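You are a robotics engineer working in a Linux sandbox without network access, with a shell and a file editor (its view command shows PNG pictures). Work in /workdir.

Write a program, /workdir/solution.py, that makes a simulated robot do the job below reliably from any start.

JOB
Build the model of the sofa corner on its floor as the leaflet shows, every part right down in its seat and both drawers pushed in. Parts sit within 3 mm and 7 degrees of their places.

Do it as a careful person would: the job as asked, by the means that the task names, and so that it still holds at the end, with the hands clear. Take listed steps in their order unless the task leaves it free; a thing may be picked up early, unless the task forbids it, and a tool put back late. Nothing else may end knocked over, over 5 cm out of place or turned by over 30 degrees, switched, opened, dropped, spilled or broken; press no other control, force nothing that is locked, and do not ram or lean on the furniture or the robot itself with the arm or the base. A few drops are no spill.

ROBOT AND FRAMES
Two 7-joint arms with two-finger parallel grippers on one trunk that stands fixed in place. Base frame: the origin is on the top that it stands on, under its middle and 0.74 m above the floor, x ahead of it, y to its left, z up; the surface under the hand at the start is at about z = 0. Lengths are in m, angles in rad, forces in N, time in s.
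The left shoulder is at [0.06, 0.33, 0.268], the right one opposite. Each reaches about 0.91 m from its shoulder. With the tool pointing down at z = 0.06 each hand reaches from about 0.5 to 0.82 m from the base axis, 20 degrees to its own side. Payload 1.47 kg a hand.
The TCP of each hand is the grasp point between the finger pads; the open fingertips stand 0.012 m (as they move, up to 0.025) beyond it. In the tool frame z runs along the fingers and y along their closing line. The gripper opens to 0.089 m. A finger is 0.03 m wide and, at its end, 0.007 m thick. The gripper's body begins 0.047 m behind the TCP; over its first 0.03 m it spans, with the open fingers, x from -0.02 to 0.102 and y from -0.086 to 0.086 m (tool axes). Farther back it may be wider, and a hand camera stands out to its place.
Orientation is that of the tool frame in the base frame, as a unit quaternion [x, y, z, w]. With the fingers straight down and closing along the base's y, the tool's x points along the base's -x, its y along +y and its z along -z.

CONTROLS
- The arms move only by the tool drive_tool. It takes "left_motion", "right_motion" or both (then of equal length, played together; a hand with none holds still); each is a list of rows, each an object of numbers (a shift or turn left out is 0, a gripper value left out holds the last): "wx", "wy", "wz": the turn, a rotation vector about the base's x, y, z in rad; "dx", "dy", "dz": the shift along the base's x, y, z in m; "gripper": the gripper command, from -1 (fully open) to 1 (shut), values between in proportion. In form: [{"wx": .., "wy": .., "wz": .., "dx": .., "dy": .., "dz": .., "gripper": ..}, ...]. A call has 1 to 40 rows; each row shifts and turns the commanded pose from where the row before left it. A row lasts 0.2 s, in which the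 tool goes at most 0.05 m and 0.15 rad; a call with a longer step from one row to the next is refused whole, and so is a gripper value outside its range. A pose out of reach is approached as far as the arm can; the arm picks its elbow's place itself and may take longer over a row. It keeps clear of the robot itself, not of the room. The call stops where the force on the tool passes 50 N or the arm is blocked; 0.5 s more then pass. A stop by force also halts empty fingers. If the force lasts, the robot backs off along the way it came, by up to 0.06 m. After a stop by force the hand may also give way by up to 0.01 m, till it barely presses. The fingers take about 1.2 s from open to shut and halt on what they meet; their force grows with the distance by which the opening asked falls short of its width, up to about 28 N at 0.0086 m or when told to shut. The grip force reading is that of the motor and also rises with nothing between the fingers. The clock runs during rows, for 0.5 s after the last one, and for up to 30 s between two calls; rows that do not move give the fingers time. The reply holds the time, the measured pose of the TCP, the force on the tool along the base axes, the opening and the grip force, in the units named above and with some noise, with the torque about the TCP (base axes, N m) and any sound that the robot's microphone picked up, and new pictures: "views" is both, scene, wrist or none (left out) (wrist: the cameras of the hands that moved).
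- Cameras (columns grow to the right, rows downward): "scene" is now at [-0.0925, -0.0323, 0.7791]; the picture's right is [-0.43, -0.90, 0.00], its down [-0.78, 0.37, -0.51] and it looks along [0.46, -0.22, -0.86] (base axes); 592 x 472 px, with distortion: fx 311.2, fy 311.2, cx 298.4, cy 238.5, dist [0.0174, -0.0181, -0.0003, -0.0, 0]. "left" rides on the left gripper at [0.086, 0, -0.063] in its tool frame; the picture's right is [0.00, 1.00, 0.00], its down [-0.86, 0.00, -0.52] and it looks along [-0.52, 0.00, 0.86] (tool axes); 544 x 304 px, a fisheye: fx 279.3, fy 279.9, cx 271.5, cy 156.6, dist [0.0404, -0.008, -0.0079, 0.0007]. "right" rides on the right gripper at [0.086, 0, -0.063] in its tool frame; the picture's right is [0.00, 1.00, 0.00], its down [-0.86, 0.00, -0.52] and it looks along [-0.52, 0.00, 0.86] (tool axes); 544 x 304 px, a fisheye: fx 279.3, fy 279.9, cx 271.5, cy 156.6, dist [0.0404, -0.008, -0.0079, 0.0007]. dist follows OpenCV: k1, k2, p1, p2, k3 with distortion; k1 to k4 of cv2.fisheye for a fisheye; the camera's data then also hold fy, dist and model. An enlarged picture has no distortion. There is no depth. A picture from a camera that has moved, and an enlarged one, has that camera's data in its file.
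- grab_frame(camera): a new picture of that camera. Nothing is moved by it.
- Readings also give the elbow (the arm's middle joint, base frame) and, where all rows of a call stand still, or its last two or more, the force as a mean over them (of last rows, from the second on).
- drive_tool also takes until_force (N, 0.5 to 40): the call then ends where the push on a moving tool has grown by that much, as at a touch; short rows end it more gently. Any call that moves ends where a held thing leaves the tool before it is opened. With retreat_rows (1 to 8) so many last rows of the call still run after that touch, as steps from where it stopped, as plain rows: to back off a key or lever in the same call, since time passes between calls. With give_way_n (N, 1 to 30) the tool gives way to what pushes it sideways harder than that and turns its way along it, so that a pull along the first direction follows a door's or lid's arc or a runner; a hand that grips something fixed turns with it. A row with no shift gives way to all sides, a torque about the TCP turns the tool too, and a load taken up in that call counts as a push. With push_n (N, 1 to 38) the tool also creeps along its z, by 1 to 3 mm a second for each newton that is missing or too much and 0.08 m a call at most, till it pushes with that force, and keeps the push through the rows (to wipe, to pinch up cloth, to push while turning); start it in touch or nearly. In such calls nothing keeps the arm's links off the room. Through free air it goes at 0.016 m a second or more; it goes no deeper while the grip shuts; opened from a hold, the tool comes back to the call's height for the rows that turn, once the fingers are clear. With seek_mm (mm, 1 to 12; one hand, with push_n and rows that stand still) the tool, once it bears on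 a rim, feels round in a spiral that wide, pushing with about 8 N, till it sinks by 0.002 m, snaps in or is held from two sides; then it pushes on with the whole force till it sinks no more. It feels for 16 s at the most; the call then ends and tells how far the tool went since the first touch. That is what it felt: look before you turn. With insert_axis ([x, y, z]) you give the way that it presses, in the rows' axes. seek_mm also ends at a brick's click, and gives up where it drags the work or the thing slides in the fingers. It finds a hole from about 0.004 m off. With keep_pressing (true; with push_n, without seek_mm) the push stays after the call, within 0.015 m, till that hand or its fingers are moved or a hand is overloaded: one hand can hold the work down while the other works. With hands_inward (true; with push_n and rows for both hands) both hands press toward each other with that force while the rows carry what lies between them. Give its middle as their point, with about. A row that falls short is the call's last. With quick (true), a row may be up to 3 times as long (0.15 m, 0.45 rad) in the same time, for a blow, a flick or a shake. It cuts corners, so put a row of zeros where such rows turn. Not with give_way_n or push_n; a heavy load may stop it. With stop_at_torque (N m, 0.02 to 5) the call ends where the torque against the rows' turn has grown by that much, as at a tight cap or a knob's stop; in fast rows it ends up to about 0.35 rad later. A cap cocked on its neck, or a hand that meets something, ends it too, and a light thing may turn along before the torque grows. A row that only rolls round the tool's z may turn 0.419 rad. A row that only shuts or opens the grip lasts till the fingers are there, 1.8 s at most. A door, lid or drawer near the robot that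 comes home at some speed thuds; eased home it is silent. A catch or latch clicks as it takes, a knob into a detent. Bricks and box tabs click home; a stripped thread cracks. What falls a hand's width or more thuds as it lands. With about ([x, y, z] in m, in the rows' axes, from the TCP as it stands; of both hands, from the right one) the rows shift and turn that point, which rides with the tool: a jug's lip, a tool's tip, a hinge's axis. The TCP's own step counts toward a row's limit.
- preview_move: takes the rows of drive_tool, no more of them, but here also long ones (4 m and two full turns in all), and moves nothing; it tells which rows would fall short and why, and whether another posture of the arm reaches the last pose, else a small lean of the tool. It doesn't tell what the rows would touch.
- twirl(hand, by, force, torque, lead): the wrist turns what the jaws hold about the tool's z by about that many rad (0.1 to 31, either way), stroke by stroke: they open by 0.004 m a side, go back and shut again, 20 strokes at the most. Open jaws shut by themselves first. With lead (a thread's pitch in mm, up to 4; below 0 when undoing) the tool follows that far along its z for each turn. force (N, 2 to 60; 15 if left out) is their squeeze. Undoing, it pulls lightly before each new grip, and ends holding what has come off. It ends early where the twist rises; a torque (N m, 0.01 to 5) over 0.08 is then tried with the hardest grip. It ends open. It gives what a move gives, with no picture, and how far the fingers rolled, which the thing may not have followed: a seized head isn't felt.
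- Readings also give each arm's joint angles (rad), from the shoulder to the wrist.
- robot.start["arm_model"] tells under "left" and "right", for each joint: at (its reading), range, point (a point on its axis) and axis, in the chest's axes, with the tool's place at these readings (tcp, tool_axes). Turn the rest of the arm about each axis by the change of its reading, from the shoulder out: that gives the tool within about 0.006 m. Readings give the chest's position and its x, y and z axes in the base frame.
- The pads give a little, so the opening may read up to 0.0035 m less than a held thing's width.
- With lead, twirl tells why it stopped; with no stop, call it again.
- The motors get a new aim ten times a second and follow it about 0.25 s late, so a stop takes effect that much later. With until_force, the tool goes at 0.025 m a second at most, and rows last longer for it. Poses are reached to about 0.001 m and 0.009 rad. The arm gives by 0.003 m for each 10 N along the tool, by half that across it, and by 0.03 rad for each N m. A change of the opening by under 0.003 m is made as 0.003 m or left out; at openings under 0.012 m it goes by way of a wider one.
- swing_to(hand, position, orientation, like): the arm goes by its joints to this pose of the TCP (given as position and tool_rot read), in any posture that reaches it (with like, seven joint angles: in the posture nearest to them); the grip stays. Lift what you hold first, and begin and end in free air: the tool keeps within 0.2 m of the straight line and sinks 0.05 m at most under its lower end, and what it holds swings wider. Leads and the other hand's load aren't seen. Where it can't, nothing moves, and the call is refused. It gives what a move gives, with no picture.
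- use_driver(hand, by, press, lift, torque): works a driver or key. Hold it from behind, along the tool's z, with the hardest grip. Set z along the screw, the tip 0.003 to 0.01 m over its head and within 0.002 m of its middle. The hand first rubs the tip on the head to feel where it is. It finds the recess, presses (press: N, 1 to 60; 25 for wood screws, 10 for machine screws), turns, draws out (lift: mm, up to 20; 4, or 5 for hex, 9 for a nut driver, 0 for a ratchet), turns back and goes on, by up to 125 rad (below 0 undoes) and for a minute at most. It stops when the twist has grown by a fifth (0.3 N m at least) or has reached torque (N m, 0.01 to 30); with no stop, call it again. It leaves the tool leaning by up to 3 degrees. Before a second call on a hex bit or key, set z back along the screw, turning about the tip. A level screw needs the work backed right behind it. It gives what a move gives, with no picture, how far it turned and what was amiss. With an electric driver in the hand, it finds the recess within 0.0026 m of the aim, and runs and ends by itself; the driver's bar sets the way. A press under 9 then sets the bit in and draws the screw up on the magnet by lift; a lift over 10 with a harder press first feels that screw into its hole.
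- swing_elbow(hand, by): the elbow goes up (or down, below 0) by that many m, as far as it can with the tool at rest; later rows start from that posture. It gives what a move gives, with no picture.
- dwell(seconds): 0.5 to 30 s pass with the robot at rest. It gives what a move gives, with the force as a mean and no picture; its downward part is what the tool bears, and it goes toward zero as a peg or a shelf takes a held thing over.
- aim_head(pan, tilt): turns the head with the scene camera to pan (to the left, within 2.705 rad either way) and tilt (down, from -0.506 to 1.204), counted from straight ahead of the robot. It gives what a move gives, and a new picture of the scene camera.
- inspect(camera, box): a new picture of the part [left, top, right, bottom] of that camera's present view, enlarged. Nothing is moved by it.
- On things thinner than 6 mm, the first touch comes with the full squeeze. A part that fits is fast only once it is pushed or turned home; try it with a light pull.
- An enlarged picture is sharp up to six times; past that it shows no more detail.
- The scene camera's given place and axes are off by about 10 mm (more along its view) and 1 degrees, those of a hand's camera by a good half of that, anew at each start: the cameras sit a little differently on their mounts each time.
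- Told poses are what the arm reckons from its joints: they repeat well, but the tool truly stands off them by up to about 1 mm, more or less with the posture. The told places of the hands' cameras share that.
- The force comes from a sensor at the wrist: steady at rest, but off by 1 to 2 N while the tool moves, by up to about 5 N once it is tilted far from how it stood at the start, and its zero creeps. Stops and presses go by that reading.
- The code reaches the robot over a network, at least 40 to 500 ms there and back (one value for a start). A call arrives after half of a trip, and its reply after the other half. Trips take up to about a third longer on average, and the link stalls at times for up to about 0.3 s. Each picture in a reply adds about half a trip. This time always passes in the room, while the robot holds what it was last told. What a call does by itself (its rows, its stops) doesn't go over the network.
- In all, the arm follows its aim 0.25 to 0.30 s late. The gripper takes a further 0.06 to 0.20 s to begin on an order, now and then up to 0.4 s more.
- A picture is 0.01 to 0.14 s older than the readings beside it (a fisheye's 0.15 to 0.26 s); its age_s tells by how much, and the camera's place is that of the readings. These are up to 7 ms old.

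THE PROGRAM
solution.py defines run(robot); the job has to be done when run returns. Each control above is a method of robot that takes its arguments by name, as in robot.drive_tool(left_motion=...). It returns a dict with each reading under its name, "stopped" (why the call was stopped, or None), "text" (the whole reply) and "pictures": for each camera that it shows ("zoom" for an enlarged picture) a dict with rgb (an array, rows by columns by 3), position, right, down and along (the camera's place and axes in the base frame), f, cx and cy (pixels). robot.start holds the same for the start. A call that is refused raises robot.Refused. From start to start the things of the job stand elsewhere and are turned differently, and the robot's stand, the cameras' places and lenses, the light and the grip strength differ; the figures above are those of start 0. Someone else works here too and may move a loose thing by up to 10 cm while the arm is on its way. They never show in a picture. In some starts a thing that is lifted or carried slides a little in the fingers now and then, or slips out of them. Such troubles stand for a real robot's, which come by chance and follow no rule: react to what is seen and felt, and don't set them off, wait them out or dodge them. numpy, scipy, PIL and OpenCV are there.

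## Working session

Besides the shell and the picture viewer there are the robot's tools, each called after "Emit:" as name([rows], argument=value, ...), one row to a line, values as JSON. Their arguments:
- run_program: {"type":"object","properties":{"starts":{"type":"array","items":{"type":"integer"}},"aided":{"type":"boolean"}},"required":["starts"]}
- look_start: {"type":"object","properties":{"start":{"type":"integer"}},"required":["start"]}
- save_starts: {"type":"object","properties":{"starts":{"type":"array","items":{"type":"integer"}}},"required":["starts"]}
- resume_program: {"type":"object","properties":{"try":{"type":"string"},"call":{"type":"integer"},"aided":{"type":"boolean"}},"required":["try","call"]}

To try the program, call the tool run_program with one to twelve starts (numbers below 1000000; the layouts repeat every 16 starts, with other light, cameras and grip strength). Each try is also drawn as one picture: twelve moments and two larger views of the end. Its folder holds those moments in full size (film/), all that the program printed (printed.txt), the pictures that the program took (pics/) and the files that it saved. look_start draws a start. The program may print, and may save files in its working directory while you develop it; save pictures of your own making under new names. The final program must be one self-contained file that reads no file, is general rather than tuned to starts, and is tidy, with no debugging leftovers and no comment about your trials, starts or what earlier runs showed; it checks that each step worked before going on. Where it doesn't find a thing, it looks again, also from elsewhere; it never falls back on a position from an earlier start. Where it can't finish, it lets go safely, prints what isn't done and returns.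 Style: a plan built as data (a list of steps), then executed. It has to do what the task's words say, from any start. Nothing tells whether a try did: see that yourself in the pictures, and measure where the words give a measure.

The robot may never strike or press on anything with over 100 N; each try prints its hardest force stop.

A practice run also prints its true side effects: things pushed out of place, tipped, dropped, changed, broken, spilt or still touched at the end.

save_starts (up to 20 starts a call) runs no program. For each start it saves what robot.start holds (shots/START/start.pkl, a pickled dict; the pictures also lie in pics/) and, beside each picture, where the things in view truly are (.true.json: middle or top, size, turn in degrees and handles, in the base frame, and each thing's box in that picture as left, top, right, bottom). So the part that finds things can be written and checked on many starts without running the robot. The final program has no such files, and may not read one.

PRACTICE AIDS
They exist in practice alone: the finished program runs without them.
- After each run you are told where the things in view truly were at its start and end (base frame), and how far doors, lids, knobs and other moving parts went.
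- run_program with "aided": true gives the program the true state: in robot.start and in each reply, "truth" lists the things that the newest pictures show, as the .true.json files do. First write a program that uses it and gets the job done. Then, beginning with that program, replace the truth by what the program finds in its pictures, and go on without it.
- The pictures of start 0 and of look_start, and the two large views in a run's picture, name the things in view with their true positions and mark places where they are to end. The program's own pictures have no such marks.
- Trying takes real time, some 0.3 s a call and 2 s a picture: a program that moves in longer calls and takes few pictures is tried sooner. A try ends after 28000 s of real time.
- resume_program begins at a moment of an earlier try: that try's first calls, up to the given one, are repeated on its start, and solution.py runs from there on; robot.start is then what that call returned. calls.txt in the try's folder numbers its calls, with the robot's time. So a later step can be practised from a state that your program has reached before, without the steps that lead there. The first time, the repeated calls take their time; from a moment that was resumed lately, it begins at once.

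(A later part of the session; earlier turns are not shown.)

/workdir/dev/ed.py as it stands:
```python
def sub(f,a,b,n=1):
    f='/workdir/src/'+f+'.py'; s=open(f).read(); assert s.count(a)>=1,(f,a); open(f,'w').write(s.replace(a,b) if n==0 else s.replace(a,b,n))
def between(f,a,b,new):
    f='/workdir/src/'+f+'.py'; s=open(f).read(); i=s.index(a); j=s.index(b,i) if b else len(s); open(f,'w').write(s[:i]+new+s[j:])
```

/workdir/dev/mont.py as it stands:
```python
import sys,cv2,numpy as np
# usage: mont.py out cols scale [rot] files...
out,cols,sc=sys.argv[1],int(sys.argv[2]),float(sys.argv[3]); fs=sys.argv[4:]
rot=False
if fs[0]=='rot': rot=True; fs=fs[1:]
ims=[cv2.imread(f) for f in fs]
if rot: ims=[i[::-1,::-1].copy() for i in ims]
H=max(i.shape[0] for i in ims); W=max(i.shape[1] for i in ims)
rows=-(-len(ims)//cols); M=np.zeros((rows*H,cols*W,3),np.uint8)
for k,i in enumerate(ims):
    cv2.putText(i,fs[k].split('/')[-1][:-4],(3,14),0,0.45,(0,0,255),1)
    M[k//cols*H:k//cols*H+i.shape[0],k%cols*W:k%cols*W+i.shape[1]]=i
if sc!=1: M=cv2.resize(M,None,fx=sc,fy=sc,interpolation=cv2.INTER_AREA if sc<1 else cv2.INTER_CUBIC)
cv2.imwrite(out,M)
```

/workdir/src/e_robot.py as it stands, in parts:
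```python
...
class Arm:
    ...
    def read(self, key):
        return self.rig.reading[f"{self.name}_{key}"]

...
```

Emit:
run_program(starts=[7,11,12,13,14,15])

```text
start 7: the program crashed; ended at 1112 s after 635 calls; force stops 0; side effects: none; picture: runs/029_start7/film.png
truly, at the start (base frame, m): model sofa leg middle [0.132, 0.116, 0.02], turned -154.0 degrees; model sofa leg middle [0.066, 0.191, 0.02], turned -37.0 degrees; model sofa leg middle [0.361, 0.408, 0.02], turned 96.0 degrees; model sofa leg middle [0.291, 0.448, 0.02], turned -87.0 degrees; model sofa base middle [0.312, 0.247, 0.012], turned -105.0 degrees; model seat pad middle [0.472, 0.45, 0.007], turned -102.0 degrees; model armrest middle [0.23, 0.389, 0.016], turned 135.0 degrees; model seat pad middle [0.464, 0.115, 0.007], turned 88.0 degrees; model armrest middle [0.361, 0.475, 0.016], turned 30.0 degrees; model sofa back middle [0.541, 0.295, 0.025], turned -142.0 degrees; model table trestle middle [0.128, -0.142, 0.025], turned -92.0 degrees; model table trestle middle [0.185, -0.335, 0.025], turned -69.0 degrees; model table top middle [0.307, -0.302, 0.005], turned -83.0 degrees; model lamp stand middle [0.1, -0.427, 0.056], turned -54.0 degrees; model lampshade middle [0.254, -0.481, 0.014], turned -132.0 degrees; model sideboard middle [0.394, -0.325, 0.039], turned -100.0 degrees
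truly, at the end (base frame, m): model sofa leg middle [0.324, 0.046, 0.039], turned 176.0 degrees; model sofa leg middle [0.324, -0.086, 0.039], turned 52.0 degrees; model sofa leg middle [0.358, 0.046, 0.039], turned -162.0 degrees; model sofa base middle [0.34, -0.021, 0.064], turned -90.0 degrees; model seat pad middle [0.332, 0.011, 0.075], turned -90.0 degrees; model armrest middle [0.333, -0.095, 0.084], turned 90.0 degrees; model seat pad middle [0.332, -0.054, 0.075], turned 90.0 degrees; model armrest middle [0.332, 0.054, 0.084], turned -90.0 degrees; model sofa back middle [0.361, -0.021, 0.093], turned -90.0 degrees; model table trestle middle [0.246, -0.052, 0.045], turned -90.0 degrees; model table trestle middle [0.246, 0.012, 0.045], turned 90.0 degrees; model table top middle [0.246, -0.02, 0.067], turned -90.0 degrees; model lamp stand middle [0.363, 0.1, 0.076], turned 141.0 degrees; model lampshade middle [0.363, 0.1, 0.134], turned -43.0 degrees; model sideboard middle [0.367, -0.171, 0.059], turned -90.0 degrees; model drawer middle [0.358, -0.196, 0.076], turned -90.0 degrees
left 5 [0.25 0.27 0.42 0.16 0.17]
right 5 [0.63 0.19 0.42 0.14 0.34]
Traceback (most recent call last):
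  File "solution.py", line 2316, in run
    builder.build()
    ~~~~~~~~~~~~~^^
  File "solution.py", line 2299, in build
    self.review()
    ~~~~~~~~~~~^^
  File "solution.py", line 2284, in review
    for thing in self.surveyor.unseated():
                 ~~~~~~~~~~~~~~~~~~~~~~^^
  File "solution.py", line 1522, in unseated
    gone += [thing] * (len(matches) > 1 and max(matches) < (0.45 if thing.kind.mirrors else 0.7))
            ~~~~~~~~^~~~~~~~~~~~~~~~~~~~~~~~~~~~~~~~~~~~~~~~~~~~~~~~~~~~~~~~~~~~~~~~~~~~~~~~~~~~~
TypeError: can't multiply sequence by non-int of type 'numpy.bool'

start 11: the program crashed; ended at 1252 s after 835 calls; force stops 0; side effects: none; picture: runs/029_start11/film.png
truly, at the start (base frame, m): model sofa leg middle [0.149, 0.073, 0.02], turned -95.0 degrees; model sofa leg middle [0.399, 0.268, 0.02], turned -59.0 degrees; model sofa leg middle [0.089, -0.163, 0.02], turned 75.0 degrees; model sofa leg middle [0.135, -0.174, 0.02], turned 61.0 degrees; model sofa base middle [0.301, 0.052, 0.012], turned -89.0 degrees; model seat pad middle [0.393, 0.106, 0.007], turned 15.0 degrees; model armrest middle [0.605, 0.047, 0.016], turned 159.0 degrees; model seat pad middle [0.471, -0.25, 0.007], turned -85.0 degrees; model armrest middle [0.473, 0.085, 0.016], turned 88.0 degrees; model sofa back middle [0.487, -0.057, 0.025], turned -86.0 degrees; model table trestle middle [0.257, -0.489, 0.025], turned -95.0 degrees; model table trestle middle [0.106, -0.436, 0.025], turned -68.0 degrees; model table top middle [0.373, -0.521, 0.005], turned -73.0 degrees; model lamp stand middle [0.263, -0.711, 0.056], turned 64.0 degrees; model lampshade middle [0.48, -0.397, 0.014], turned -74.0 degrees; model sideboard middle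 [0.099, -0.567, 0.039], turned 165.0 degrees
truly, at the end (base frame, m): model sofa leg middle [0.324, -0.286, 0.039], turned -89.0 degrees; model sofa base middle [0.34, -0.22, 0.064], turned -90.0 degrees; model seat pad middle [0.333, -0.252, 0.075], turned -90.0 degrees; model armrest middle [0.333, -0.295, 0.084], turned 90.0 degrees; model seat pad middle [0.333, -0.187, 0.075], turned -90.0 degrees; model armrest middle [0.332, -0.145, 0.084], turned 90.0 degrees; model sofa back middle [0.362, -0.219, 0.093], turned -90.0 degrees; model table trestle middle [0.247, -0.188, 0.045], turned -90.0 degrees; model table trestle middle [0.246, -0.252, 0.045], turned 90.0 degrees; model table top middle [0.246, -0.219, 0.067], turned 90.0 degrees; model lamp stand middle [0.363, -0.101, 0.076], turned 169.0 degrees; model lampshade middle [0.362, -0.1, 0.134], turned 1.0 degrees; model sideboard middle [0.367, -0.371, 0.059], turned -90.0 degrees; model drawer middle [0.358, -0.347, 0.076], turned -90.0 degrees; model drawer middle [0.359, -0.395, 0.076], turned -90.0 degrees; model vase middle [0.366, -0.398, 0.11], turned -100.0 degrees
left 5 [0.21 0.22 0.23 0.32 0.37]
right 6 [0.5  0.56 0.22 0.32 0.12 0.23]
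On the way with the pad: the left arm was stopped: stopped in row 5 (left hand): the held thing left the tool; the commanded pose is now the measured one.
left seat pad: the pad slipped out of the fingers.
right trestle: the trestle was in the way of the fingers.
right trestle: the trestle was in the way of the fingers.
right trestle: the trestle was in the way of the fingers.
right trestle: the trestle was in the way of the fingers.
Traceback (most recent call last):
  File "solution.py", line 2316, in run
    builder.build()
    ~~~~~~~~~~~~~^^
  File "solution.py", line 2299, in build
    self.review()
    ~~~~~~~~~~~^^
  File "solution.py", line 2284, in review
    for thing in self.surveyor.unseated():
                 ~~~~~~~~~~~~~~~~~~~~~~^^
  File "solution.py", line 1522, in unseated
    gone += [thing] * (len(matches) > 1 and max(matches) < (0.45 if thing.kind.mirrors else 0.7))
            ~~~~~~~~^~~~~~~~~~~~~~~~~~~~~~~~~~~~~~~~~~~~~~~~~~~~~~~~~~~~~~~~~~~~~~~~~~~~~~~~~~~~~
TypeError: can't multiply sequence by non-int of type 'numpy.bool'

start 12: the program ran to its end; ended at 2171 s after 971 calls; force stops 0; side effects: none; picture: runs/029_start12/film.png
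truly, at the start (base frame, m): model sofa leg middle [0.091, 0.124, 0.02], turned -144.0 degrees; model sofa leg middle [0.249, 0.25, 0.02], turned 66.0 degrees; model sofa leg middle [0.205, 0.425, 0.02], turned 124.0 degrees; model sofa leg middle [0.423, 0.26, 0.02], turned -93.0 degrees; model sofa base middle [0.3, 0.295, 0.012], turned -90.0 degrees; model seat pad middle [0.492, 0.049, 0.007], turned 80.0 degrees; model armrest middle [0.47, 0.519, 0.016], turned 81.0 degrees; model seat pad middle [0.435, 0.411, 0.007], turned 84.0 degrees; model armrest middle [0.37, 0.291, 0.016], turned 144.0 degrees; model sofa back middle [0.564, 0.327, 0.025], turned -87.0 degrees; model table trestle middle [0.339, -0.204, 0.025], turned -87.0 degrees; model table trestle middle [0.227, -0.272, 0.025], turned -67.0 degrees; model table top middle [0.554, -0.483, 0.005], turned 85.0 degrees; model lamp stand middle [0.157, -0.271, 0.056], turned 123.0 degrees; model lampshade middle [0.387, -0.545, 0.014], turned 26.0 degrees; model sideboard middle [0.126, -0.119, 0.039], turned -135.0 degrees
truly, at the end (base frame, m): model sofa leg middle [0.358, -0.036, 0.04], turned -133.0 degrees; model sofa leg middle [0.323, -0.036, 0.039], turned 139.0 degrees; model sofa leg middle [0.357, 0.096, 0.039], turned 140.0 degrees; model sofa leg middle [0.323, 0.096, 0.039], turned -43.0 degrees; model sofa base middle [0.341, 0.03, 0.064], turned -90.0 degrees; model seat pad middle [0.332, 0.063, 0.075], turned 90.0 degrees; model armrest middle [0.47, 0.519, 0.016], turned 81.0 degrees; model seat pad middle [0.298, 0.367, 0.007], turned 86.0 degrees; model armrest middle [0.37, 0.291, 0.016], turned 144.0 degrees; model sofa back middle [0.564, 0.327, 0.025], turned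 -87.0 degrees; model table trestle middle [0.339, -0.204, 0.025], turned -87.0 degrees; model table trestle middle [0.227, -0.272, 0.025], turned -67.0 degrees; model table top middle [0.554, -0.483, 0.005], turned 85.0 degrees; model lamp stand middle [0.157, -0.271, 0.056], turned 123.0 degrees; model lampshade middle [0.387, -0.545, 0.014], turned 26.0 degrees; model sideboard middle [0.126, -0.119, 0.039], turned -135.0 degrees
right 6 [0.29 0.29 0.26 0.16 0.18 0.42]
left 6 [0.4  0.39 0.26 0.26 0.18 0.14]
left seat pad: the pad is not where it was seen.
On the way with the pad: the left arm was stopped: stopped in row 6 (left hand): the held thing left the tool; the commanded pose is now the measured one.
right seat pad: the pad slipped out of the fingers.
right seat pad: the left hand can't deliver the pad that way.
right seat pad: the pad has been moved.
right seat pad: the left hand can't deliver the pad that way.
right seat pad: the left hand can't deliver the pad that way.
right seat pad: the left hand can't deliver the pad that way.
right seat pad: the left hand can't deliver the pad that way.
right seat pad: the left hand can't deliver the pad that way.
right seat pad: the left hand can't deliver the pad that way.
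right seat pad: the left hand can't deliver the pad that way.
right seat pad: the left hand can't deliver the pad that way.
right seat pad: the left hand can't deliver the pad that way.
right seat pad: the right hand can't deliver the pad that way.
On the way with the pad: the right arm was stopped: stopped in row 4 (right hand): the held thing left the tool; the commanded pose is now the measured one.
right seat pad: the pad slipped out of the fingers.
right seat pad: the right hand can't deliver the pad that way.
right seat pad: the right hand can't deliver the pad that way.
right seat pad: the right hand can't deliver the pad that way.
Stopped: the right seat pad could not be put in its seat.
1395 s
Not done: right seat pad, sofa back, left armrest, right armrest, left trestle, right trestle, table top, lamp stand, lampshade, sideboard, vase, left drawer, right drawer, window.

start 13: the program crashed; ended at 1163 s after 788 calls; force stops 0; side effects: none; picture: runs/029_start13/film.png
truly, at the start (base frame, m): model sofa leg middle [0.169, 0.246, 0.02], turned -1.0 degrees; model sofa leg middle [0.128, -0.073, 0.02], turned -149.0 degrees; model sofa leg middle [0.495, 0.206, 0.02], turned -6.0 degrees; model sofa leg middle [0.125, 0.243, 0.02], turned 15.0 degrees; model sofa base middle [0.298, 0.151, 0.012], turned -87.0 degrees; model seat pad middle [0.384, 0.115, 0.007], turned -89.0 degrees; model armrest middle [0.032, 0.19, 0.016], turned -77.0 degrees; model seat pad middle [0.431, 0.406, 0.007], turned 78.0 degrees; model armrest middle [0.511, 0.097, 0.016], turned 77.0 degrees; model sofa back middle [0.447, 0.17, 0.025], turned -96.0 degrees; model table trestle middle [0.325, -0.379, 0.025], turned -68.0 degrees; model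 table trestle middle [0.215, -0.424, 0.025], turned -98.0 degrees; model table top middle [0.111, -0.168, 0.005], turned 177.0 degrees; model lamp stand middle [0.591, -0.51, 0.056], turned 115.0 degrees; model lampshade middle [0.531, -0.482, 0.014], turned -154.0 degrees; model sideboard middle [0.16, -0.562, 0.039], turned 94.0 degrees
truly, at the end (base frame, m): model sofa leg middle [0.324, -0.054, 0.039], turned -135.0 degrees; model sofa leg middle [0.323, -0.186, 0.039], turned 156.0 degrees; model sofa leg middle [0.358, -0.186, 0.039], turned -44.0 degrees; model sofa leg middle [0.358, -0.054, 0.039], turned 82.0 degrees; model sofa base middle [0.341, -0.12, 0.064], turned -90.0 degrees; model seat pad middle [0.333, -0.087, 0.075], turned 90.0 degrees; model armrest middle [0.332, -0.194, 0.084], turned -90.0 degrees; model seat pad middle [0.333, -0.152, 0.075], turned 90.0 degrees; model armrest middle [0.333, -0.045, 0.084], turned 90.0 degrees; model sofa back middle [0.362, -0.12, 0.093], turned -90.0 degrees; model table trestle middle [0.246, -0.088, 0.045], turned 90.0 degrees; model table trestle middle [0.246, -0.152, 0.045], turned 90.0 degrees; model table top middle [0.247, -0.119, 0.067], turned 90.0 degrees; model lamp stand middle [0.362, 0.0, 0.076], turned -154.0 degrees; model lampshade middle [0.363, 0.001, 0.134], turned -94.0 degrees; model sideboard middle [0.367, -0.271, 0.059], turned -90.0 degrees
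left 5 [0.46 0.25 0.26 0.27 0.33]
right 5 [0.86 0.72 0.34 0.32 0.42]
front left leg: the right hand can't deliver the leg that way.
front left leg: the right hand can't deliver the leg that way.
front left leg: the right hand can't deliver the leg that way.
front left leg: the right hand can't deliver the leg that way.
front left leg: the right hand can't deliver the leg that way.
front left leg: the right hand can't deliver the leg that way.
front left leg: the right hand can't deliver the leg that way.
front left leg: the right hand can't deliver the leg that way.
Traceback (most recent call last):
  File "solution.py", line 2316, in run
    builder.build()
    ~~~~~~~~~~~~~^^
  File "solution.py", line 2299, in build
    self.review()
    ~~~~~~~~~~~^^
  File "solution.py", line 2284, in review
    for thing in self.surveyor.unseated():
                 ~~~~~~~~~~~~~~~~~~~~~~^^
  File "solution.py", line 1522, in unseated
    gone += [thing] * (len(matches) > 1 and max(matches) < (0.45 if thing.kind.mirrors else 0.7))
            ~~~~~~~~^~~~~~~~~~~~~~~~~~~~~~~~~~~~~~~~~~~~~~~~~~~~~~~~~~~~~~~~~~~~~~~~~~~~~~~~~~~~~
TypeError: can't multiply sequence by non-int of type 'numpy.bool'

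start 14: the program ran to its end; ended at 1321 s after 725 calls; force stops 0; side effects: none; picture: runs/029_start14/film.png
truly, at the start (base frame, m): model sofa leg middle [0.478, -0.164, 0.02], turned -134.0 degrees; model sofa leg middle [0.24, 0.171, 0.02], turned -30.0 degrees; model sofa leg middle [0.016, -0.125, 0.02], turned -117.0 degrees; model sofa leg middle [0.117, 0.175, 0.02], turned -114.0 degrees; model sofa base middle [0.319, 0.091, 0.012], turned 95.0 degrees; model seat pad middle [0.164, 0.239, 0.007], turned -59.0 degrees; model armrest middle [0.386, 0.189, 0.016], turned 178.0 degrees; model seat pad middle [0.108, 0.075, 0.007], turned 175.0 degrees; model armrest middle [0.481, -0.099, 0.016], turned -157.0 degrees; model sofa back middle [0.464, 0.111, 0.025], turned 5.0 degrees; model table trestle middle [0.151, -0.412, 0.025], turned -103.0 degrees; model table trestle middle [0.311, -0.543, 0.025], turned -91.0 degrees; model table top middle [0.121, -0.626, 0.005], turned -47.0 degrees; model lamp stand middle [0.38, -0.482, 0.056], turned -46.0 degrees; model lampshade middle [0.289, -0.783, 0.014], turned -41.0 degrees; model sideboard middle [0.335, -0.593, 0.039], turned -6.0 degrees
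truly, at the end (base frame, m): model sofa leg middle [0.323, -0.286, 0.039], turned -149.0 degrees; model sofa leg middle [0.323, -0.153, 0.039], turned -73.0 degrees; model sofa base middle [0.341, -0.22, 0.064], turned -90.0 degrees; model seat pad middle [0.333, -0.252, 0.075], turned -90.0 degrees; model armrest middle [0.333, -0.144, 0.084], turned 90.0 degrees; model seat pad middle [0.332, -0.187, 0.075], turned 90.0 degrees; model armrest middle [0.333, -0.295, 0.084], turned 90.0 degrees; model sofa back middle [0.363, -0.219, 0.093], turned -90.0 degrees; model table trestle middle [0.151, -0.412, 0.025], turned -103.0 degrees; model table trestle middle [0.309, -0.543, 0.025], turned -91.0 degrees; model table top middle [0.121, -0.626, 0.005], turned -47.0 degrees; model lamp stand middle [0.38, -0.482, 0.056], turned -46.0 degrees; model lampshade middle [0.289, -0.783, 0.014], turned -41.0 degrees; model sideboard middle [0.335, -0.593, 0.039], turned -6.0 degrees; model drawer middle [0.553, -0.512, 0.01], turned 14.0 degrees; model drawer middle [0.394, -0.678, 0.01], turned -56.0 degrees
left 5 [0.2  0.29 0.23 0.24 0.19]
right 6 [0.23 0.27 0.44 0.22 0.22 0.29]
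sofa base: the base has been moved.
left trestle: the trestle could not be gripped.
left trestle: the trestle could not be gripped.
left trestle: the trestle could not be gripped.
left trestle: the trestle could not be gripped.
left trestle: the trestle could not be gripped.
left trestle: the trestle could not be gripped.
left trestle: the trestle could not be gripped.
left trestle: the trestle could not be gripped.
left trestle: the trestle could not be gripped.
left trestle: the trestle could not be gripped.
Stopped: the left trestle could not be put in its seat.
793 s
Not done: left trestle, right trestle, table top, lamp stand, lampshade, sideboard, vase, left drawer, right drawer, window.

start 15: the program crashed; ended at 941 s after 634 calls; force stops 0; side effects: none; picture: runs/029_start15/film.png
truly, at the start (base frame, m): model sofa leg middle [0.096, -0.07, 0.02], turned -23.0 degrees; model sofa leg middle [0.073, 0.064, 0.02], turned 39.0 degrees; model sofa leg middle [0.111, 0.014, 0.02], turned 48.0 degrees; model sofa leg middle [0.143, -0.091, 0.02], turned -84.0 degrees; model sofa base middle [0.07, 0.16, 0.012], turned 166.0 degrees; model seat pad middle [0.217, 0.293, 0.007], turned 132.0 degrees; model armrest middle [0.376, 0.25, 0.016], turned -141.0 degrees; model seat pad middle [0.312, 0.115, 0.007], turned 49.0 degrees; model armrest middle [0.342, 0.348, 0.016], turned -40.0 degrees; model sofa back middle [0.538, 0.201, 0.025], turned 7.0 degrees; model table trestle middle [0.306, -0.387, 0.025], turned -76.0 degrees; model table trestle middle [0.195, -0.445, 0.025], turned -78.0 degrees; model table top middle [0.124, -0.196, 0.005], turned -117.0 degrees; model lamp stand middle [0.545, -0.616, 0.056], turned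 179.0 degrees; model lampshade middle [0.395, -0.622, 0.014], turned -44.0 degrees; model sideboard middle [0.476, -0.266, 0.039], turned -101.0 degrees
truly, at the end (base frame, m): model sofa leg middle [0.357, -0.054, 0.039], turned -114.0 degrees; model sofa base middle [0.341, -0.121, 0.064], turned -90.0 degrees; model seat pad middle [0.332, -0.153, 0.075], turned 90.0 degrees; model armrest middle [0.332, -0.046, 0.084], turned -90.0 degrees; model seat pad middle [0.332, -0.087, 0.075], turned 90.0 degrees; model armrest middle [0.333, -0.196, 0.084], turned -90.0 degrees; model sofa back middle [0.362, -0.12, 0.093], turned -90.0 degrees; model table trestle middle [0.247, -0.088, 0.045], turned -90.0 degrees; model table trestle middle [0.246, -0.152, 0.045], turned 90.0 degrees; model table top middle [0.246, -0.12, 0.067], turned -90.0 degrees; model lamp stand middle [0.362, 0.0, 0.076], turned -106.0 degrees; model lampshade middle [0.362, -0.001, 0.134], turned 46.0 degrees; model sideboard middle [0.367, -0.271, 0.059], turned -90.0 degrees; model drawer middle [0.359, -0.247, 0.076], turned -90.0 degrees; model drawer middle [0.359, -0.295, 0.076], turned -90.0 degrees; model vase middle [0.367, -0.298, 0.11], turned -171.0 degrees
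left 5 [0.18 0.22 0.17 0.13 0.18]
right 6 [0.37 0.49 0.35 0.26 0.7  0.68]
right drawer: the drawer is not to be seen in its seat.
Traceback (most recent call last):
  File "solution.py", line 2316, in run
    builder.build()
    ~~~~~~~~~~~~~^^
  File "solution.py", line 2299, in build
    self.review()
    ~~~~~~~~~~~^^
  File "solution.py", line 2284, in review
    for thing in self.surveyor.unseated():
                 ~~~~~~~~~~~~~~~~~~~~~~^^
  File "solution.py", line 1522, in unseated
    gone += [thing] * (len(matches) > 1 and max(matches) < (0.45 if thing.kind.mirrors else 0.7))
            ~~~~~~~~^~~~~~~~~~~~~~~~~~~~~~~~~~~~~~~~~~~~~~~~~~~~~~~~~~~~~~~~~~~~~~~~~~~~~~~~~~~~~
TypeError: can't multiply sequence by non-int of type 'numpy.bool'
```

```bash
cd /workdir && python - <<'E'
exec(open('/workdir/dev/ed.py').read())
sub('h_survey','''            gone += [thing] * (len(matches) > 1 and max(matches) < (0.45 if thing.kind.mirrors else 0.7))
''','''            if len(matches) > 1 and max(matches) < (0.45 if thing.kind.mirrors else 0.7):
                gone.append(thing)
''')
E
echo ---11; awk '/== right trestle/,/== table top/' runs/029_start11/log.txt | cut -c1-200 | head -60; echo ---14; awk '/== left trestle/,0' runs/029_start14/log.txt | cut -c1-200 | head -30
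```

```text
---11
== right trestle t 639.30 506
carry R from [ 105. -435.   25.] w48 t-30/-30 m9/5 h[16, 0, 24] so22
look trestle [-0.37 -0.58 -0.  ] -0.40 0.79 1.00
look sideboard [0. 0. 0.] -0.00 0.00 0.00
TROUBLE the trestle was in the way of the fingers
== right trestle t 655.60 515
found trestle [ 104.95 -435.88   25.  ] [0. 0. 1.] 111.90 ([0.49, 0.6, 0.61], 0.8)
== right trestle t 684.00 536
carry R from [ 105. -436.   25.] w48 t-30/-30 m9/9 h[17, 0, 23] so22
look trestle [0.09 0.25 0.  ] 0.14 0.80 1.00
look sideboard [0. 0. 0.] -0.00 0.00 0.00
TROUBLE the trestle was in the way of the fingers
== right trestle t 705.70 544
found trestle [ 104.75 -435.96   25.  ] [0. 0. 1.] 111.90 ([0.47, 0.64, 0.61], 0.81)
== right trestle t 732.80 563
carry R from [ 105. -436.   25.] w48 t-30/-30 m9/9 h[17, 0, 23] so22
look trestle [0.18 0.14 0.  ] -0.01 0.82 1.00
look sideboard [0. 0. 0.] -0.00 0.00 0.00
TROUBLE the trestle was in the way of the fingers
== right trestle t 754.60 572
found trestle [ 104.77 -435.84   25.  ] [0. 0. 1.] 111.95 ([0.63, 0.46, 0.61], 0.81)
== right trestle t 783.20 590
carry R from [ 105. -436.   25.] w48 t-30/-30 m9/9 h[17, 0, 23] so22
look trestle [0.32 0.08 0.  ] 0.06 0.75 1.00
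look sideboard [0. 0. 0.] -0.00 0.00 0.00
TROUBLE the trestle was in the way of the fingers
== right trestle t 803.40 597
found trestle [ 105.13 -435.99   25.  ] [0. 0. 1.] 111.97 ([0.47, 0.65, 0.6], 0.8)
== right trestle t 832.00 617
carry R from [ 105. -436.   25.] w48 t-30/-30 m9/9 h[17, 0, 23] so22
look trestle [-0.02  0.01  0.  ] 0.02 0.76 1.00
look sideboard [0. 0. 0.] -0.00 0.00 0.00
grip 48.00 48.00 [-0.69 -0.44  0.39] -0.06 0.92 0.93
held trestle still [ 0.2  -0.01 -0.16 -1.04 -2.01  2.41] 0.78 moved [  0.5   -0.01  -0.25  -2.   -18.22   2.75] 0.80
floor [-0.36  0.34  0.22 -0.63  0.   -0.49] [0.25 0.17 0.27] 0.83 0.24
insert True short 8.83 off [ 0.7  -0.32  8.83 -1.43 -2.43  3.46] [-0.4 -0.8  1.1]
held trestle still [ 0.19 -0.   -0.05 -0.45 -1.28  1.29] 0.72 moved [  0.32  -0.01  -0.26  -1.61 -35.88   3.1 ] 0.81
floor [-0.14 -0.15  0.06 -0.15  0.13 -0.32] [0.32 0.19 0.28] 0.84 0.17
insert True short 10.02 off [-0.12  0.37 10.02 -0.74  0.88  0.49] [-0.3 -0.5  1.1]
held trestle still [ 0.04 -0.01  0.   -0.02  0.38  0.81] 0.81 moved [ 0.01 -0.01 -0.04 -0.14 -3.45  1.49] 0.80
floor [ 0.15 -0.2   0.08 -0.35  0.3  -0.41] [0.23 0.18 0.27] 0.85 0.18
insert True short 9.99 off [-0.18  0.49  9.99  0.85 -0.71  0.11] [-0.3 -0.8  1.2]
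seek [ 0.32 -1.61  0.19  0.52 -3.09 -9.5 ] stopped in row 2 (right hand): it sank and bears again, or is held from two sides; the commanded pose is now the measured one first touch: [0.0004, -0.0022, 
floor [ 0.14  0.06  0.02 -0.13 -0.06 -0.78] [0.7  0.22 0.45] 0.83 0.26
after [  0.84   0.18  -0.17   3.53 -12.44   1.52] 0.80 0.86
== table top t 880.60 648
---14
== left trestle t 624.40 487
carry R from [ 311. -542.   25.] w48 t-0/-0 m9/5 h[0, 0, 17] so22
look trestle [-0.27 -0.79  0.  ] 0.12 0.86 0.24
grip 48.00 48.00 [0. 0. 0.] -0.00 0.00 0.00
TROUBLE the trestle could not be gripped
== left trestle t 646.00 498
found trestle [ 310.84 -542.98   25.  ] [0. 0. 1.] 88.47 ([0.62, 0.59], 0.77)
== left trestle t 683.00 517
carry R from [ 311. -543.   25.] w48 t-0/-0 m9/5 h[0, 0, 17] so22
look trestle [-0.25 -0.1   0.  ] 0.21 0.90 0.24
grip 48.00 48.00 [0. 0. 0.] 0.00 0.00 0.00
TROUBLE the trestle could not be gripped
== left trestle t 708.90 527
found trestle [ 310.76 -542.8    25.  ] [0. 0. 1.] 88.43 ([0.62, 0.72, 0.59], 0.8)
== left trestle t 757.20 550
carry R from [ 311. -543.   25.] w48 t-0/-0 m9/5 h[0, 0, 17] so22
look trestle [-0.28 -0.22 -0.  ] 0.10 0.90 0.20
grip 48.00 48.00 [0. 0. 0.] -0.00 0.00 0.00
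TROUBLE the trestle could not be gripped
== left trestle t 783.50 561
found trestle [ 310.88 -542.75   25.  ] [0. 0. 1.] 88.34 ([0.63, 0.72, 0.59], 0.8)
== left trestle t 820.30 579
carry R from [ 311. -543.   25.] w48 t-0/-0 m9/5 h[0, 0, 17] so22
look trestle [-0.53 -0.25  0.  ] 0.24 0.89 0.20
grip 48.00 48.00 [0. 0. 0.] 0.00 0.00 0.00
TROUBLE the trestle could not be gripped
== left trestle t 845.90 589
found trestle [ 310.47 -542.85   25.  ] [0. 0. 1.] 88.34 ([0.61, 0.69, 0.6], 0.8)
== left trestle t 883.00 608
carry R from [ 310. -543.   25.] w48 t-0/-0 m9/5 h[0, 0, 17] so22
```

```bash
cd /workdir && echo ---12; awk '/== left seat pad/,0' runs/029_start12/log.txt | cut -c1-230 | head -90
```

```text
---12
== left seat pad t 451.20 356
carry L from [492.  49.   7.] w64 t30/30 m9/3 h[0, -11, 11] so20
look pad [0.33 0.91 0.  ] -0.00 0.99 1.00
grip 64.00 63.80 [-0.42  0.18 -0.24] -0.38 0.98 0.87
held pad still [ 0.17 -0.04 -0.09  0.13 -0.05 -0.54] 0.99 moved [ 0.4  -0.19 -0.85  0.49  8.56 -0.15] 0.99
floor [-0.58  0.54 -0.11 -0.16  0.06  0.75] [0.17 0.11 0.32] 0.94 0.41
carrier [ 0.88  0.2  -0.    0.03 -0.03 -2.09] [0.23 0.13 0.28] 0.99 0.54
insert True short 0.01 off [ 0.54 -0.77  0.01  1.76  0.82  2.77] [-0.7  0.2  1.1]
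floor [-0.45  0.27  0.27 -0.59 -0.6   0.35] [0.12 0.08 0.27] 0.96 0.45
after [-0.76  0.39 -2.95 -1.56  0.45  1.25] 0.83 1.00
== left seat pad t 484.20 374
carry L from [331.  62.  72.] w41 t0/-0 m9/9 h[-4, 0, 7] so20
look pad [0.64 2.05 0.  ] -0.11 0.62 1.00
TROUBLE the pad is not where it was seen
== left seat pad t 494.40 379
seen at pad [  0.48  -1.16  -0.28   4.43 -27.82   5.98] 0.82 1.00
== right seat pad t 533.30 393
carry L from [435. 411.   7.] w41 t-0/-0 m9/9 h[4, 0, 7] so20
look pad [-0.44  0.21  0.  ] 0.06 0.99 1.00
grip 40.90 40.80 [ 0.02  0.32 -0.  ] -0.05 0.99 0.70
slip 16.30 stopped in row 6 (left hand): the held thing left the tool; the commanded pose is now the measured one [435.18 410.33 119.74]
TROUBLE the pad slipped out of the fingers
== right seat pad t 554.60 403
found pad [339.61 419.68   6.95] [0. 0. 1.] 85.28 ([0.85, 0.84, 0.86], 0.99)
== right seat pad t 593.40 423
carry L from [340. 420.   7.] w41 t0/0 m9/9 h[-4, 0, 7] so20
look pad [0.33 0.42 0.  ] -0.03 0.99 1.00
grip 40.90 40.80 [0.34 0.01 0.  ] -0.06 0.99 0.65
held pad still [ 0.04  0.01  0.03  0.17 -0.83  0.61] 0.65 moved [  0.39  -0.15   1.77  -0.25 -42.35  -2.52] 0.88
floor [-0.09  0.38 -0.01 -0.51 -0.12 -0.95] [0.15 0.11 0.18] 0.94 0.45
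carrier [ 1.02  0.39 -0.09 -0.07 -0.1  -1.55] [0.18 0.28 0.32] 0.94 0.40
insert True short 7.79 off [ 0.29 -0.33  7.79 -6.33  2.13  2.05] [ 0.4 -0.2  0.9]
held pad still [ 0.09  0.03 -0.   -0.13  0.19 -0.66] 0.92 moved [  0.39  -0.05  -0.88  -0.16 -36.63   2.26] 0.94
floor [-0.11  0.29 -0.21 -0.51 -0.21 -0.69] [0.16 0.12 0.18] 0.93 0.43
carrier [ 1.14  0.43 -0.11 -0.08 -0.11 -1.06] [0.18 0.28 0.31] 0.93 0.38
insert True short 8.32 off [-0.42 -0.13  8.32  2.07 -0.59  2.03] [-0.2 -0.2  1.1]
held pad still [ 0.02  0.   -0.02 -0.05  0.68 -0.51] 0.92 moved [  0.33  -0.07  -0.93   0.08 -35.39   1.97] 0.94
floor [-0.04  0.11  0.03 -0.58 -0.07 -0.69] [0.14 0.11 0.18] 0.93 0.43
carrier [ 1.23  0.54 -0.12 -0.08 -0.1  -0.12] [0.17 0.27 0.31] 0.94 0.39
insert True short 7.91 off [ 0.42  0.25  7.91  1.25 -0.79 -6.89] [0.1 0.  1.3]
seek [-0.58  1.25  7.41 -1.58 -6.32 -1.12] None 0.063, -0.3531, 0.565]|left joints allow a turn about the tool's z of: [2.269, -3.665]|the left tool went since the first touch: [-0.0014, 0.002, -0.0001]|chest position: [-0.0001, -
held pad still [-0.11 -0.05  0.01 -0.03  2.6  -0.5 ] 0.93 moved [  0.2   -0.08  -1.18  -0.43 -13.29   3.24] 0.97
floor [-0.25  0.35 -0.09 -0.55 -0.26 -0.88] [0.15 0.12 0.18] 0.94 0.41
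carrier [-0.47 -0.59 -0.09 -0.03 -0.17  0.73] [0.17 0.25 0.3 ] 0.91 0.39
insert True short 7.38 off [ 0.05 -0.32  7.38 -1.1  -0.56 -1.4 ] [ 0.5 -0.5  1. ]
seek [  2.05   0.98   7.28  -3.92  -3.72 -18.31] None  [0.063, -0.3531, 0.565]|left joints allow a turn about the tool's z of: [2.269, -3.665]|the left tool went since the first touch: [0.001, 0.0022, 0.0001]|chest position: [-0.0
held pad still [-0.07 -0.    0.01 -0.17  2.43 -0.13] 0.92 moved [  0.27  -0.04  -1.23  -0.55 -17.08   3.03] 0.92
floor [-0.15  0.27 -0.14 -0.56 -0.07 -0.7 ] [0.14 0.11 0.18] 0.94 0.41
carrier [-1.63  0.04 -0.06 -0.04 -0.2   2.72] [0.17 0.23 0.29] 0.92 0.40
TROUBLE the left hand can't deliver the pad that way
== right seat pad t 686.00 492
held pad still [-0.22  0.12 -0.66 -0.32 -5.53  3.18] 0.99 moved [-0.03  0.1  -0.99 -0.43 -3.03  3.72] 0.99
set down [ 0.85  0.54 -0.04 -1.57  1.34 -1.17]
carry L from [340. 420.   7.] w41 t0/0 m9/9 h[4, 0, 7] so20
faint pad [340. 420.   7.] [-0.06]
TROUBLE the pad has been moved
== right seat pad t 711.60 504
found pad [301.78 360.72   6.95] [0. 0. 1.] 85.09 ([0.85, 0.88, 0.88], 0.98)
== right seat pad t 751.70 524
carry L from [302. 361.   7.] w41 t0/0 m9/9 h[4, 0, 7] so20
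look pad [0.06 0.67 0.  ] -0.14 0.99 1.00
grip 40.90 40.80 [ 0.38  0.24 -0.  ] 0.10 0.99 0.66
held pad still [ 0.16  0.06 -0.02 -0.25 -1.39 -0.  ] 0.97 moved [ 0.26  0.06  0.01 -0.72 -6.17 -0.1 ] 0.98
floor [-0.16  0.14 -0.01 -0.14  0.3   0.14] [0.21 0.11 0.19] 0.97 0.41
carrier [ 0.02  0.03  0.01  0.   -0.03  2.13] [0.6  0.18 0.38] 0.95 0.23
insert True short 7.69 off [ 0.32 -1.15  7.69 -0.85 -4.91  1.04] [ 0.2 -0.1  0.8]
held pad still [ 0.13  0.01 -0.05 -0.19 -1.83 -0.02] 0.97 moved [-0.18  0.03 -1.1  -0.97 33.22  1.1 ] 0.88
floor [-0.1   0.1  -0.01 -0.22  0.49  0.06] [0.22 0.12 0.19] 0.95 0.39
carrier [ 0.1   0.14  0.02  0.01 -0.03  2.06] [0.55 0.18 0.38] 0.96 0.22
insert True short 7.83 off [0.15 0.17 7.83 1.36 1.89 1.23] [-0.1 -0.1  0.8]
held pad still [ 0.07 -0.01 -0.04 -0.32 -1.08 -0.1 ] 0.96 moved [ 0.11 -0.01 -0.03 -0.94 -3.53  0.03] 0.97
floor [-0.44 -0.06 -0.37 -0.07  0.52  0.35] [0.21 0.11 0.19] 0.95 0.40
carrier [ 0.13  0.27  0.01  0.   -0.03  2.54] [0.85 0.19 0.39] 0.96 0.21
insert True short 8.23 off [-0.04 -0.34  8.23 -2.58  1.69  0.57] [ 0.4 -0.4  0.6]
seek [  1.86   0.26   8.23  -3.99  -2.48 -26.31] None ow: [0.063, -0.3531, 0.565]|left joints allow a turn about the tool's z of: [6.283, -0.524]|the left tool went since the first touch: [0.001, 0.0018, 0.0]|chest position: [-0.0
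held pad still [-0.    0.01 -0.01 -0.3   0.33 -0.42] 0.99 moved [-0.02  0.   -0.14 -0.62  4.73 -0.49] 0.99
floor [-0.44  0.08 -0.35 -0.01  0.62  0.07] [0.22 0.12 0.19] 0.96 0.39
carrier [-0.26  0.49  0.01 -0.01 -0.03  1.  ] [0.48 0.19 0.38] 0.99 0.20
insert True short 8.42 off [ 0.28 -0.66  8.42 -3.75 -5.63 -1.45] [ 0.  -0.5  1. ]
seek [  1.78   0.44   8.32  -3.77  -2.75 -18.41] None [0.063, -0.3531, 0.565]|left joints allow a turn about the tool's z of: [6.283, -0.524]|the left tool went since the first touch: [0.0009, 0.0016, 0.0002]|chest position: [-0.0
held pad still [-0.    0.   -0.01 -0.33  0.12 -0.71] 0.99 moved [-0.    0.   -0.08 -0.7   2.16 -0.88] 0.99
floor [-0.63  0.06 -0.3  -0.    0.4  -0.03] [0.22 0.11 0.19] 0.96 0.39
carrier [-0.5   0.56 -0.01 -0.02  0.03 -0.11] [0.84 0.2  0.38] 0.94 0.19
TROUBLE the left hand can't deliver the pad that way
== right seat pad t 842.50 592
held pad still [-0.15 -0.09 -0.04  0.44  3.02  0.19] 0.99 moved [-0.12 -0.09 -0.13  0.76  5.7   0.17] 0.99
set down [ 0.12  0.91  0.02 -0.32 -5.4  -2.64]
carry L from [302. 362.   7.] w41 t-15/-15 m9/9 h[-8, 0, 8] so20
look pad [0.21 0.23 0.  ] -0.10 0.99 1.00
grip 40.90 40.80 [ 0.65 -0.09 -0.17] 0.12 0.99 0.75
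```

```bash
cd /workdir/runs/029_start12 && ls s*pad.jpg | head -24 | tr '\n' ' '; cd /workdir; rm -f pics/m.png; python dev/mont.py pics/m.png 3 0.75 $(ls runs/029_start12/s*pad.jpg | sed -n '4p;9p;10p;11p;14p;15p;16p;17p;18p')
```

```text
s022_look_pad.jpg s023_grip_pad.jpg s024_seat_pad.jpg s025_after_pad.jpg s026_look_pad.jpg s027_again_pad.jpg s028_again_pad.jpg s029_again_pad.jpg s030_look_pad.jpg s031_grip_pad.jpg s032_again_pad.jpg s033_again_pad.jpg s034_again_pad.jpg s035_look_pad.jpg s036_grip_pad.jpg s037_seat_pad.jpg s038_seat_pad.jpg s039_seat_pad.jpg s040_seat_pad.jpg s041_seat_pad.jpg s042_again_pad.jpg s043_again_pad.jpg s044_again_pad.jpg s045_look_pad.jpg 
```

View /workdir/pics/m.png

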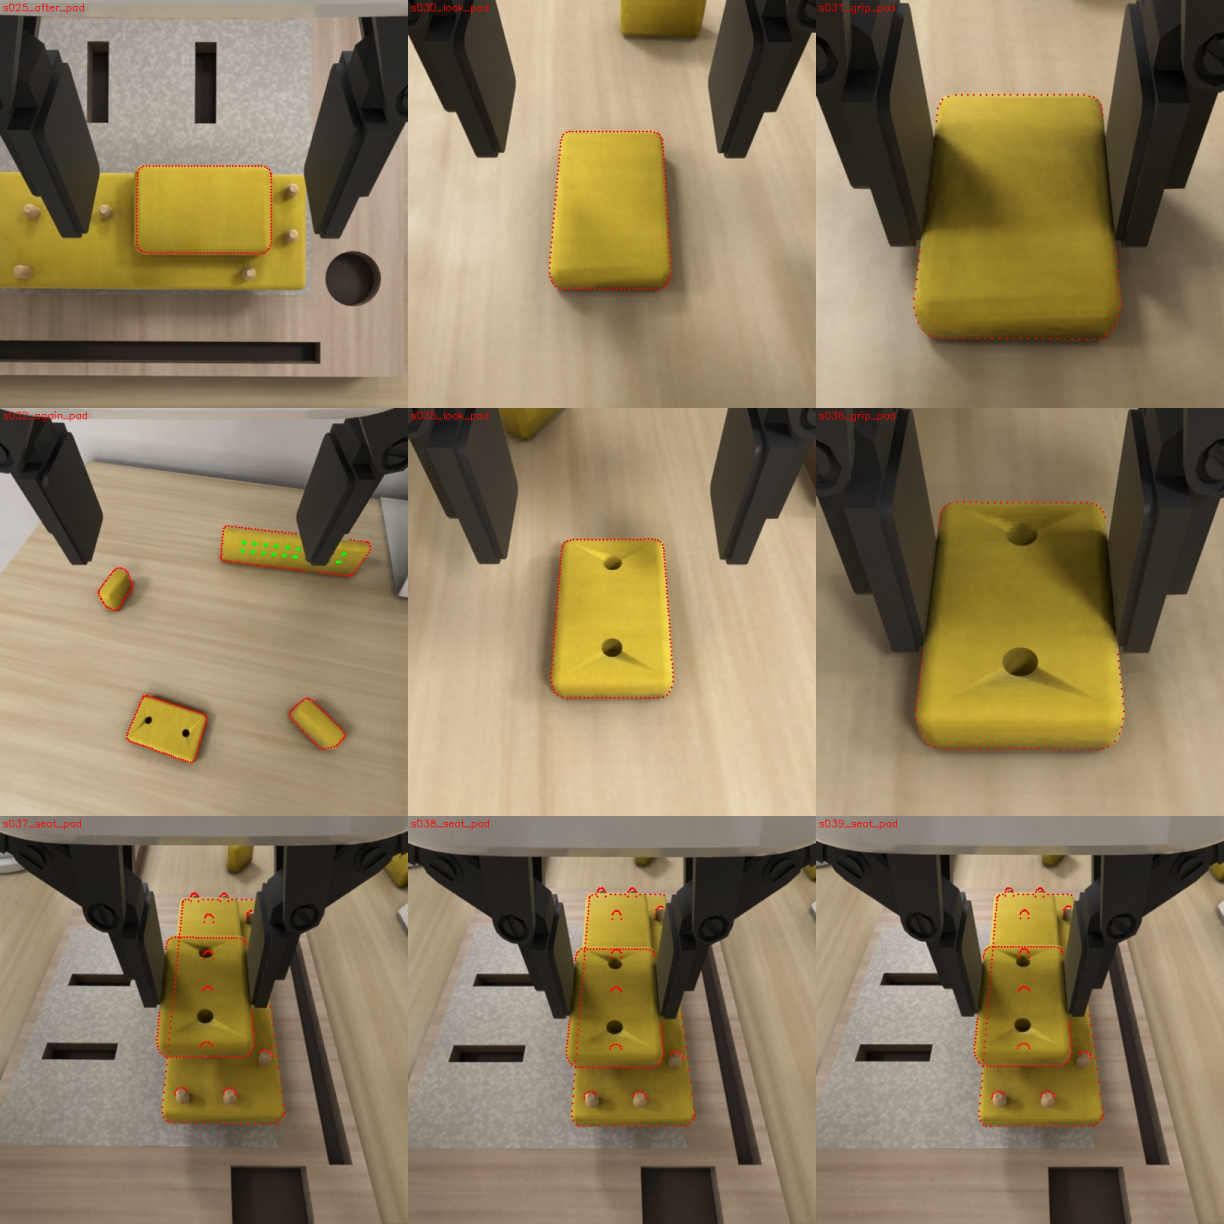

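```bash
cd /workdir && grep -n -i "stop" runs/029_start11/calls.txt | sed -n '1,40p' | cut -c1-330 | tail -22; sed -n 1,3p runs/029_start11/calls.txt | cut -c1-300; echo ---13;  awk '/== front left leg/,/== front right leg/' runs/029_start13/log.txt | cut -c1-200 | head -40
```

```text
1 0.1 s preview_move
2 1.0 s drive_tool
3 3.6 s swing_to
---13
== front left leg t 286.90 303
carry R from [169. 246.  20.] w13 t-15/-15 m9/9 h[0, -2, 21] so22
look leg [-0.23  0.36  0.  ] 0.00 0.94 1.00
grip 13.30 13.00 [-0.52  1.56  0.14] 0.00 0.84 0.80
TROUBLE the right hand can't deliver the leg that way
== front left leg t 312.50 321
held leg still [ 0.01 -0.04  0.03 -1.87 -0.61  0.07] 0.84 moved [  0.07  -0.07   0.42  -2.84 -18.02   0.3 ] 0.89
set down [-0.66 -0.09 -0.18  0.97  0.29 -0.03]
carry R from [167. 246.  20.] w13 t-15/-15 m9/9 h[0, -2, 21] so22
look leg [-0.64 -1.15  0.  ] -0.00 0.93 1.00
grip 13.30 13.00 [-1.06  1.56  0.29] -0.00 0.84 0.80
TROUBLE the right hand can't deliver the leg that way
== front left leg t 335.60 339
held leg still [ 0.01 -0.05  0.05 -3.17 -0.8   0.26] 0.86 moved [  0.11  -0.08   0.5   -4.53 -21.64   0.26] 0.87
set down [-0.23 -0.17 -0.64  2.65  1.78 -0.81]
carry R from [165. 245.  20.] w13 t-15/-15 m9/9 h[0, -2, 21] so22
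look leg [ 0.09 -1.11  0.  ] -0.00 0.93 1.00
grip 12.90 13.00 [ 0.32  0.09 -0.08] 0.00 0.78 0.66
TROUBLE the right hand can't deliver the leg that way
== front left leg t 358.10 353
held leg still [-0.01  0.19  0.02  5.62  1.18 -0.47] 0.95 moved [-0.21  0.25  0.02  8.49 14.21 -0.9 ] 0.90
set down [-0.23 -0.09 -0.06  4.63  4.79 -2.98]
carry R from [165. 244.  20.] w13 t-15/-15 m9/9 h[0, -2, 21] so22
look leg [-0.42  0.15  0.  ] -0.00 0.94 1.00
grip 13.30 13.00 [-0.39  0.38  0.11] -0.00 0.76 0.68
TROUBLE the right hand can't deliver the leg that way
== front left leg t 382.30 372
held leg still [-0.03  0.03  0.05  1.62 -0.88 -0.05] 0.78 moved [  0.04   0.     1.56   3.16 -59.52   0.32] 0.74
set down [ 0.38  0.29  0.14  2.59 -2.4  -0.37]
carry R from [164. 244.  20.] w13 t-15/-15 m9/9 h[0, -2, 21] so22
look leg [0.13 0.27 0.  ] -0.00 0.95 1.00
grip 12.90 13.00 [ 0.2   0.15 -0.05] 0.00 0.81 0.66
TROUBLE the right hand can't deliver the leg that way
== front left leg t 406.40 389
held leg still [-0.03  0.01  0.02  2.49  0.01 -0.13] 0.77 moved [ -0.02  -0.08   1.33   1.85 -49.23   0.36] 0.72
set down [-0.75 -0.17  0.57  1.65 -3.47  1.67]
carry R from [164. 244.  20.] w13 t-15/-15 m9/9 h[0, -2, 21] so22
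look leg [-0.51 -0.51  0.  ] -0.00 0.93 1.00
grip 12.90 13.00 [-0.64  0.18  0.17] -0.00 0.82 0.66
TROUBLE the right hand can't deliver the leg that way
```

```bash
cd /workdir; rm -f pics/m.png; python dev/mont.py pics/m.png 3 0.75 $(ls runs/029_start14/s*_{look,grip}_trestle.jpg | sort | head -2) $(ls runs/029_start14/s*again*.jpg | sed -n 4p) $(ls runs/029_start11/s*_{look,grip}_trestle.jpg | sort | sed -n '3p;8p') $(ls runs/029_start11/s*again*.jpg | sed -n 4p)
```

```text
(no output)
```

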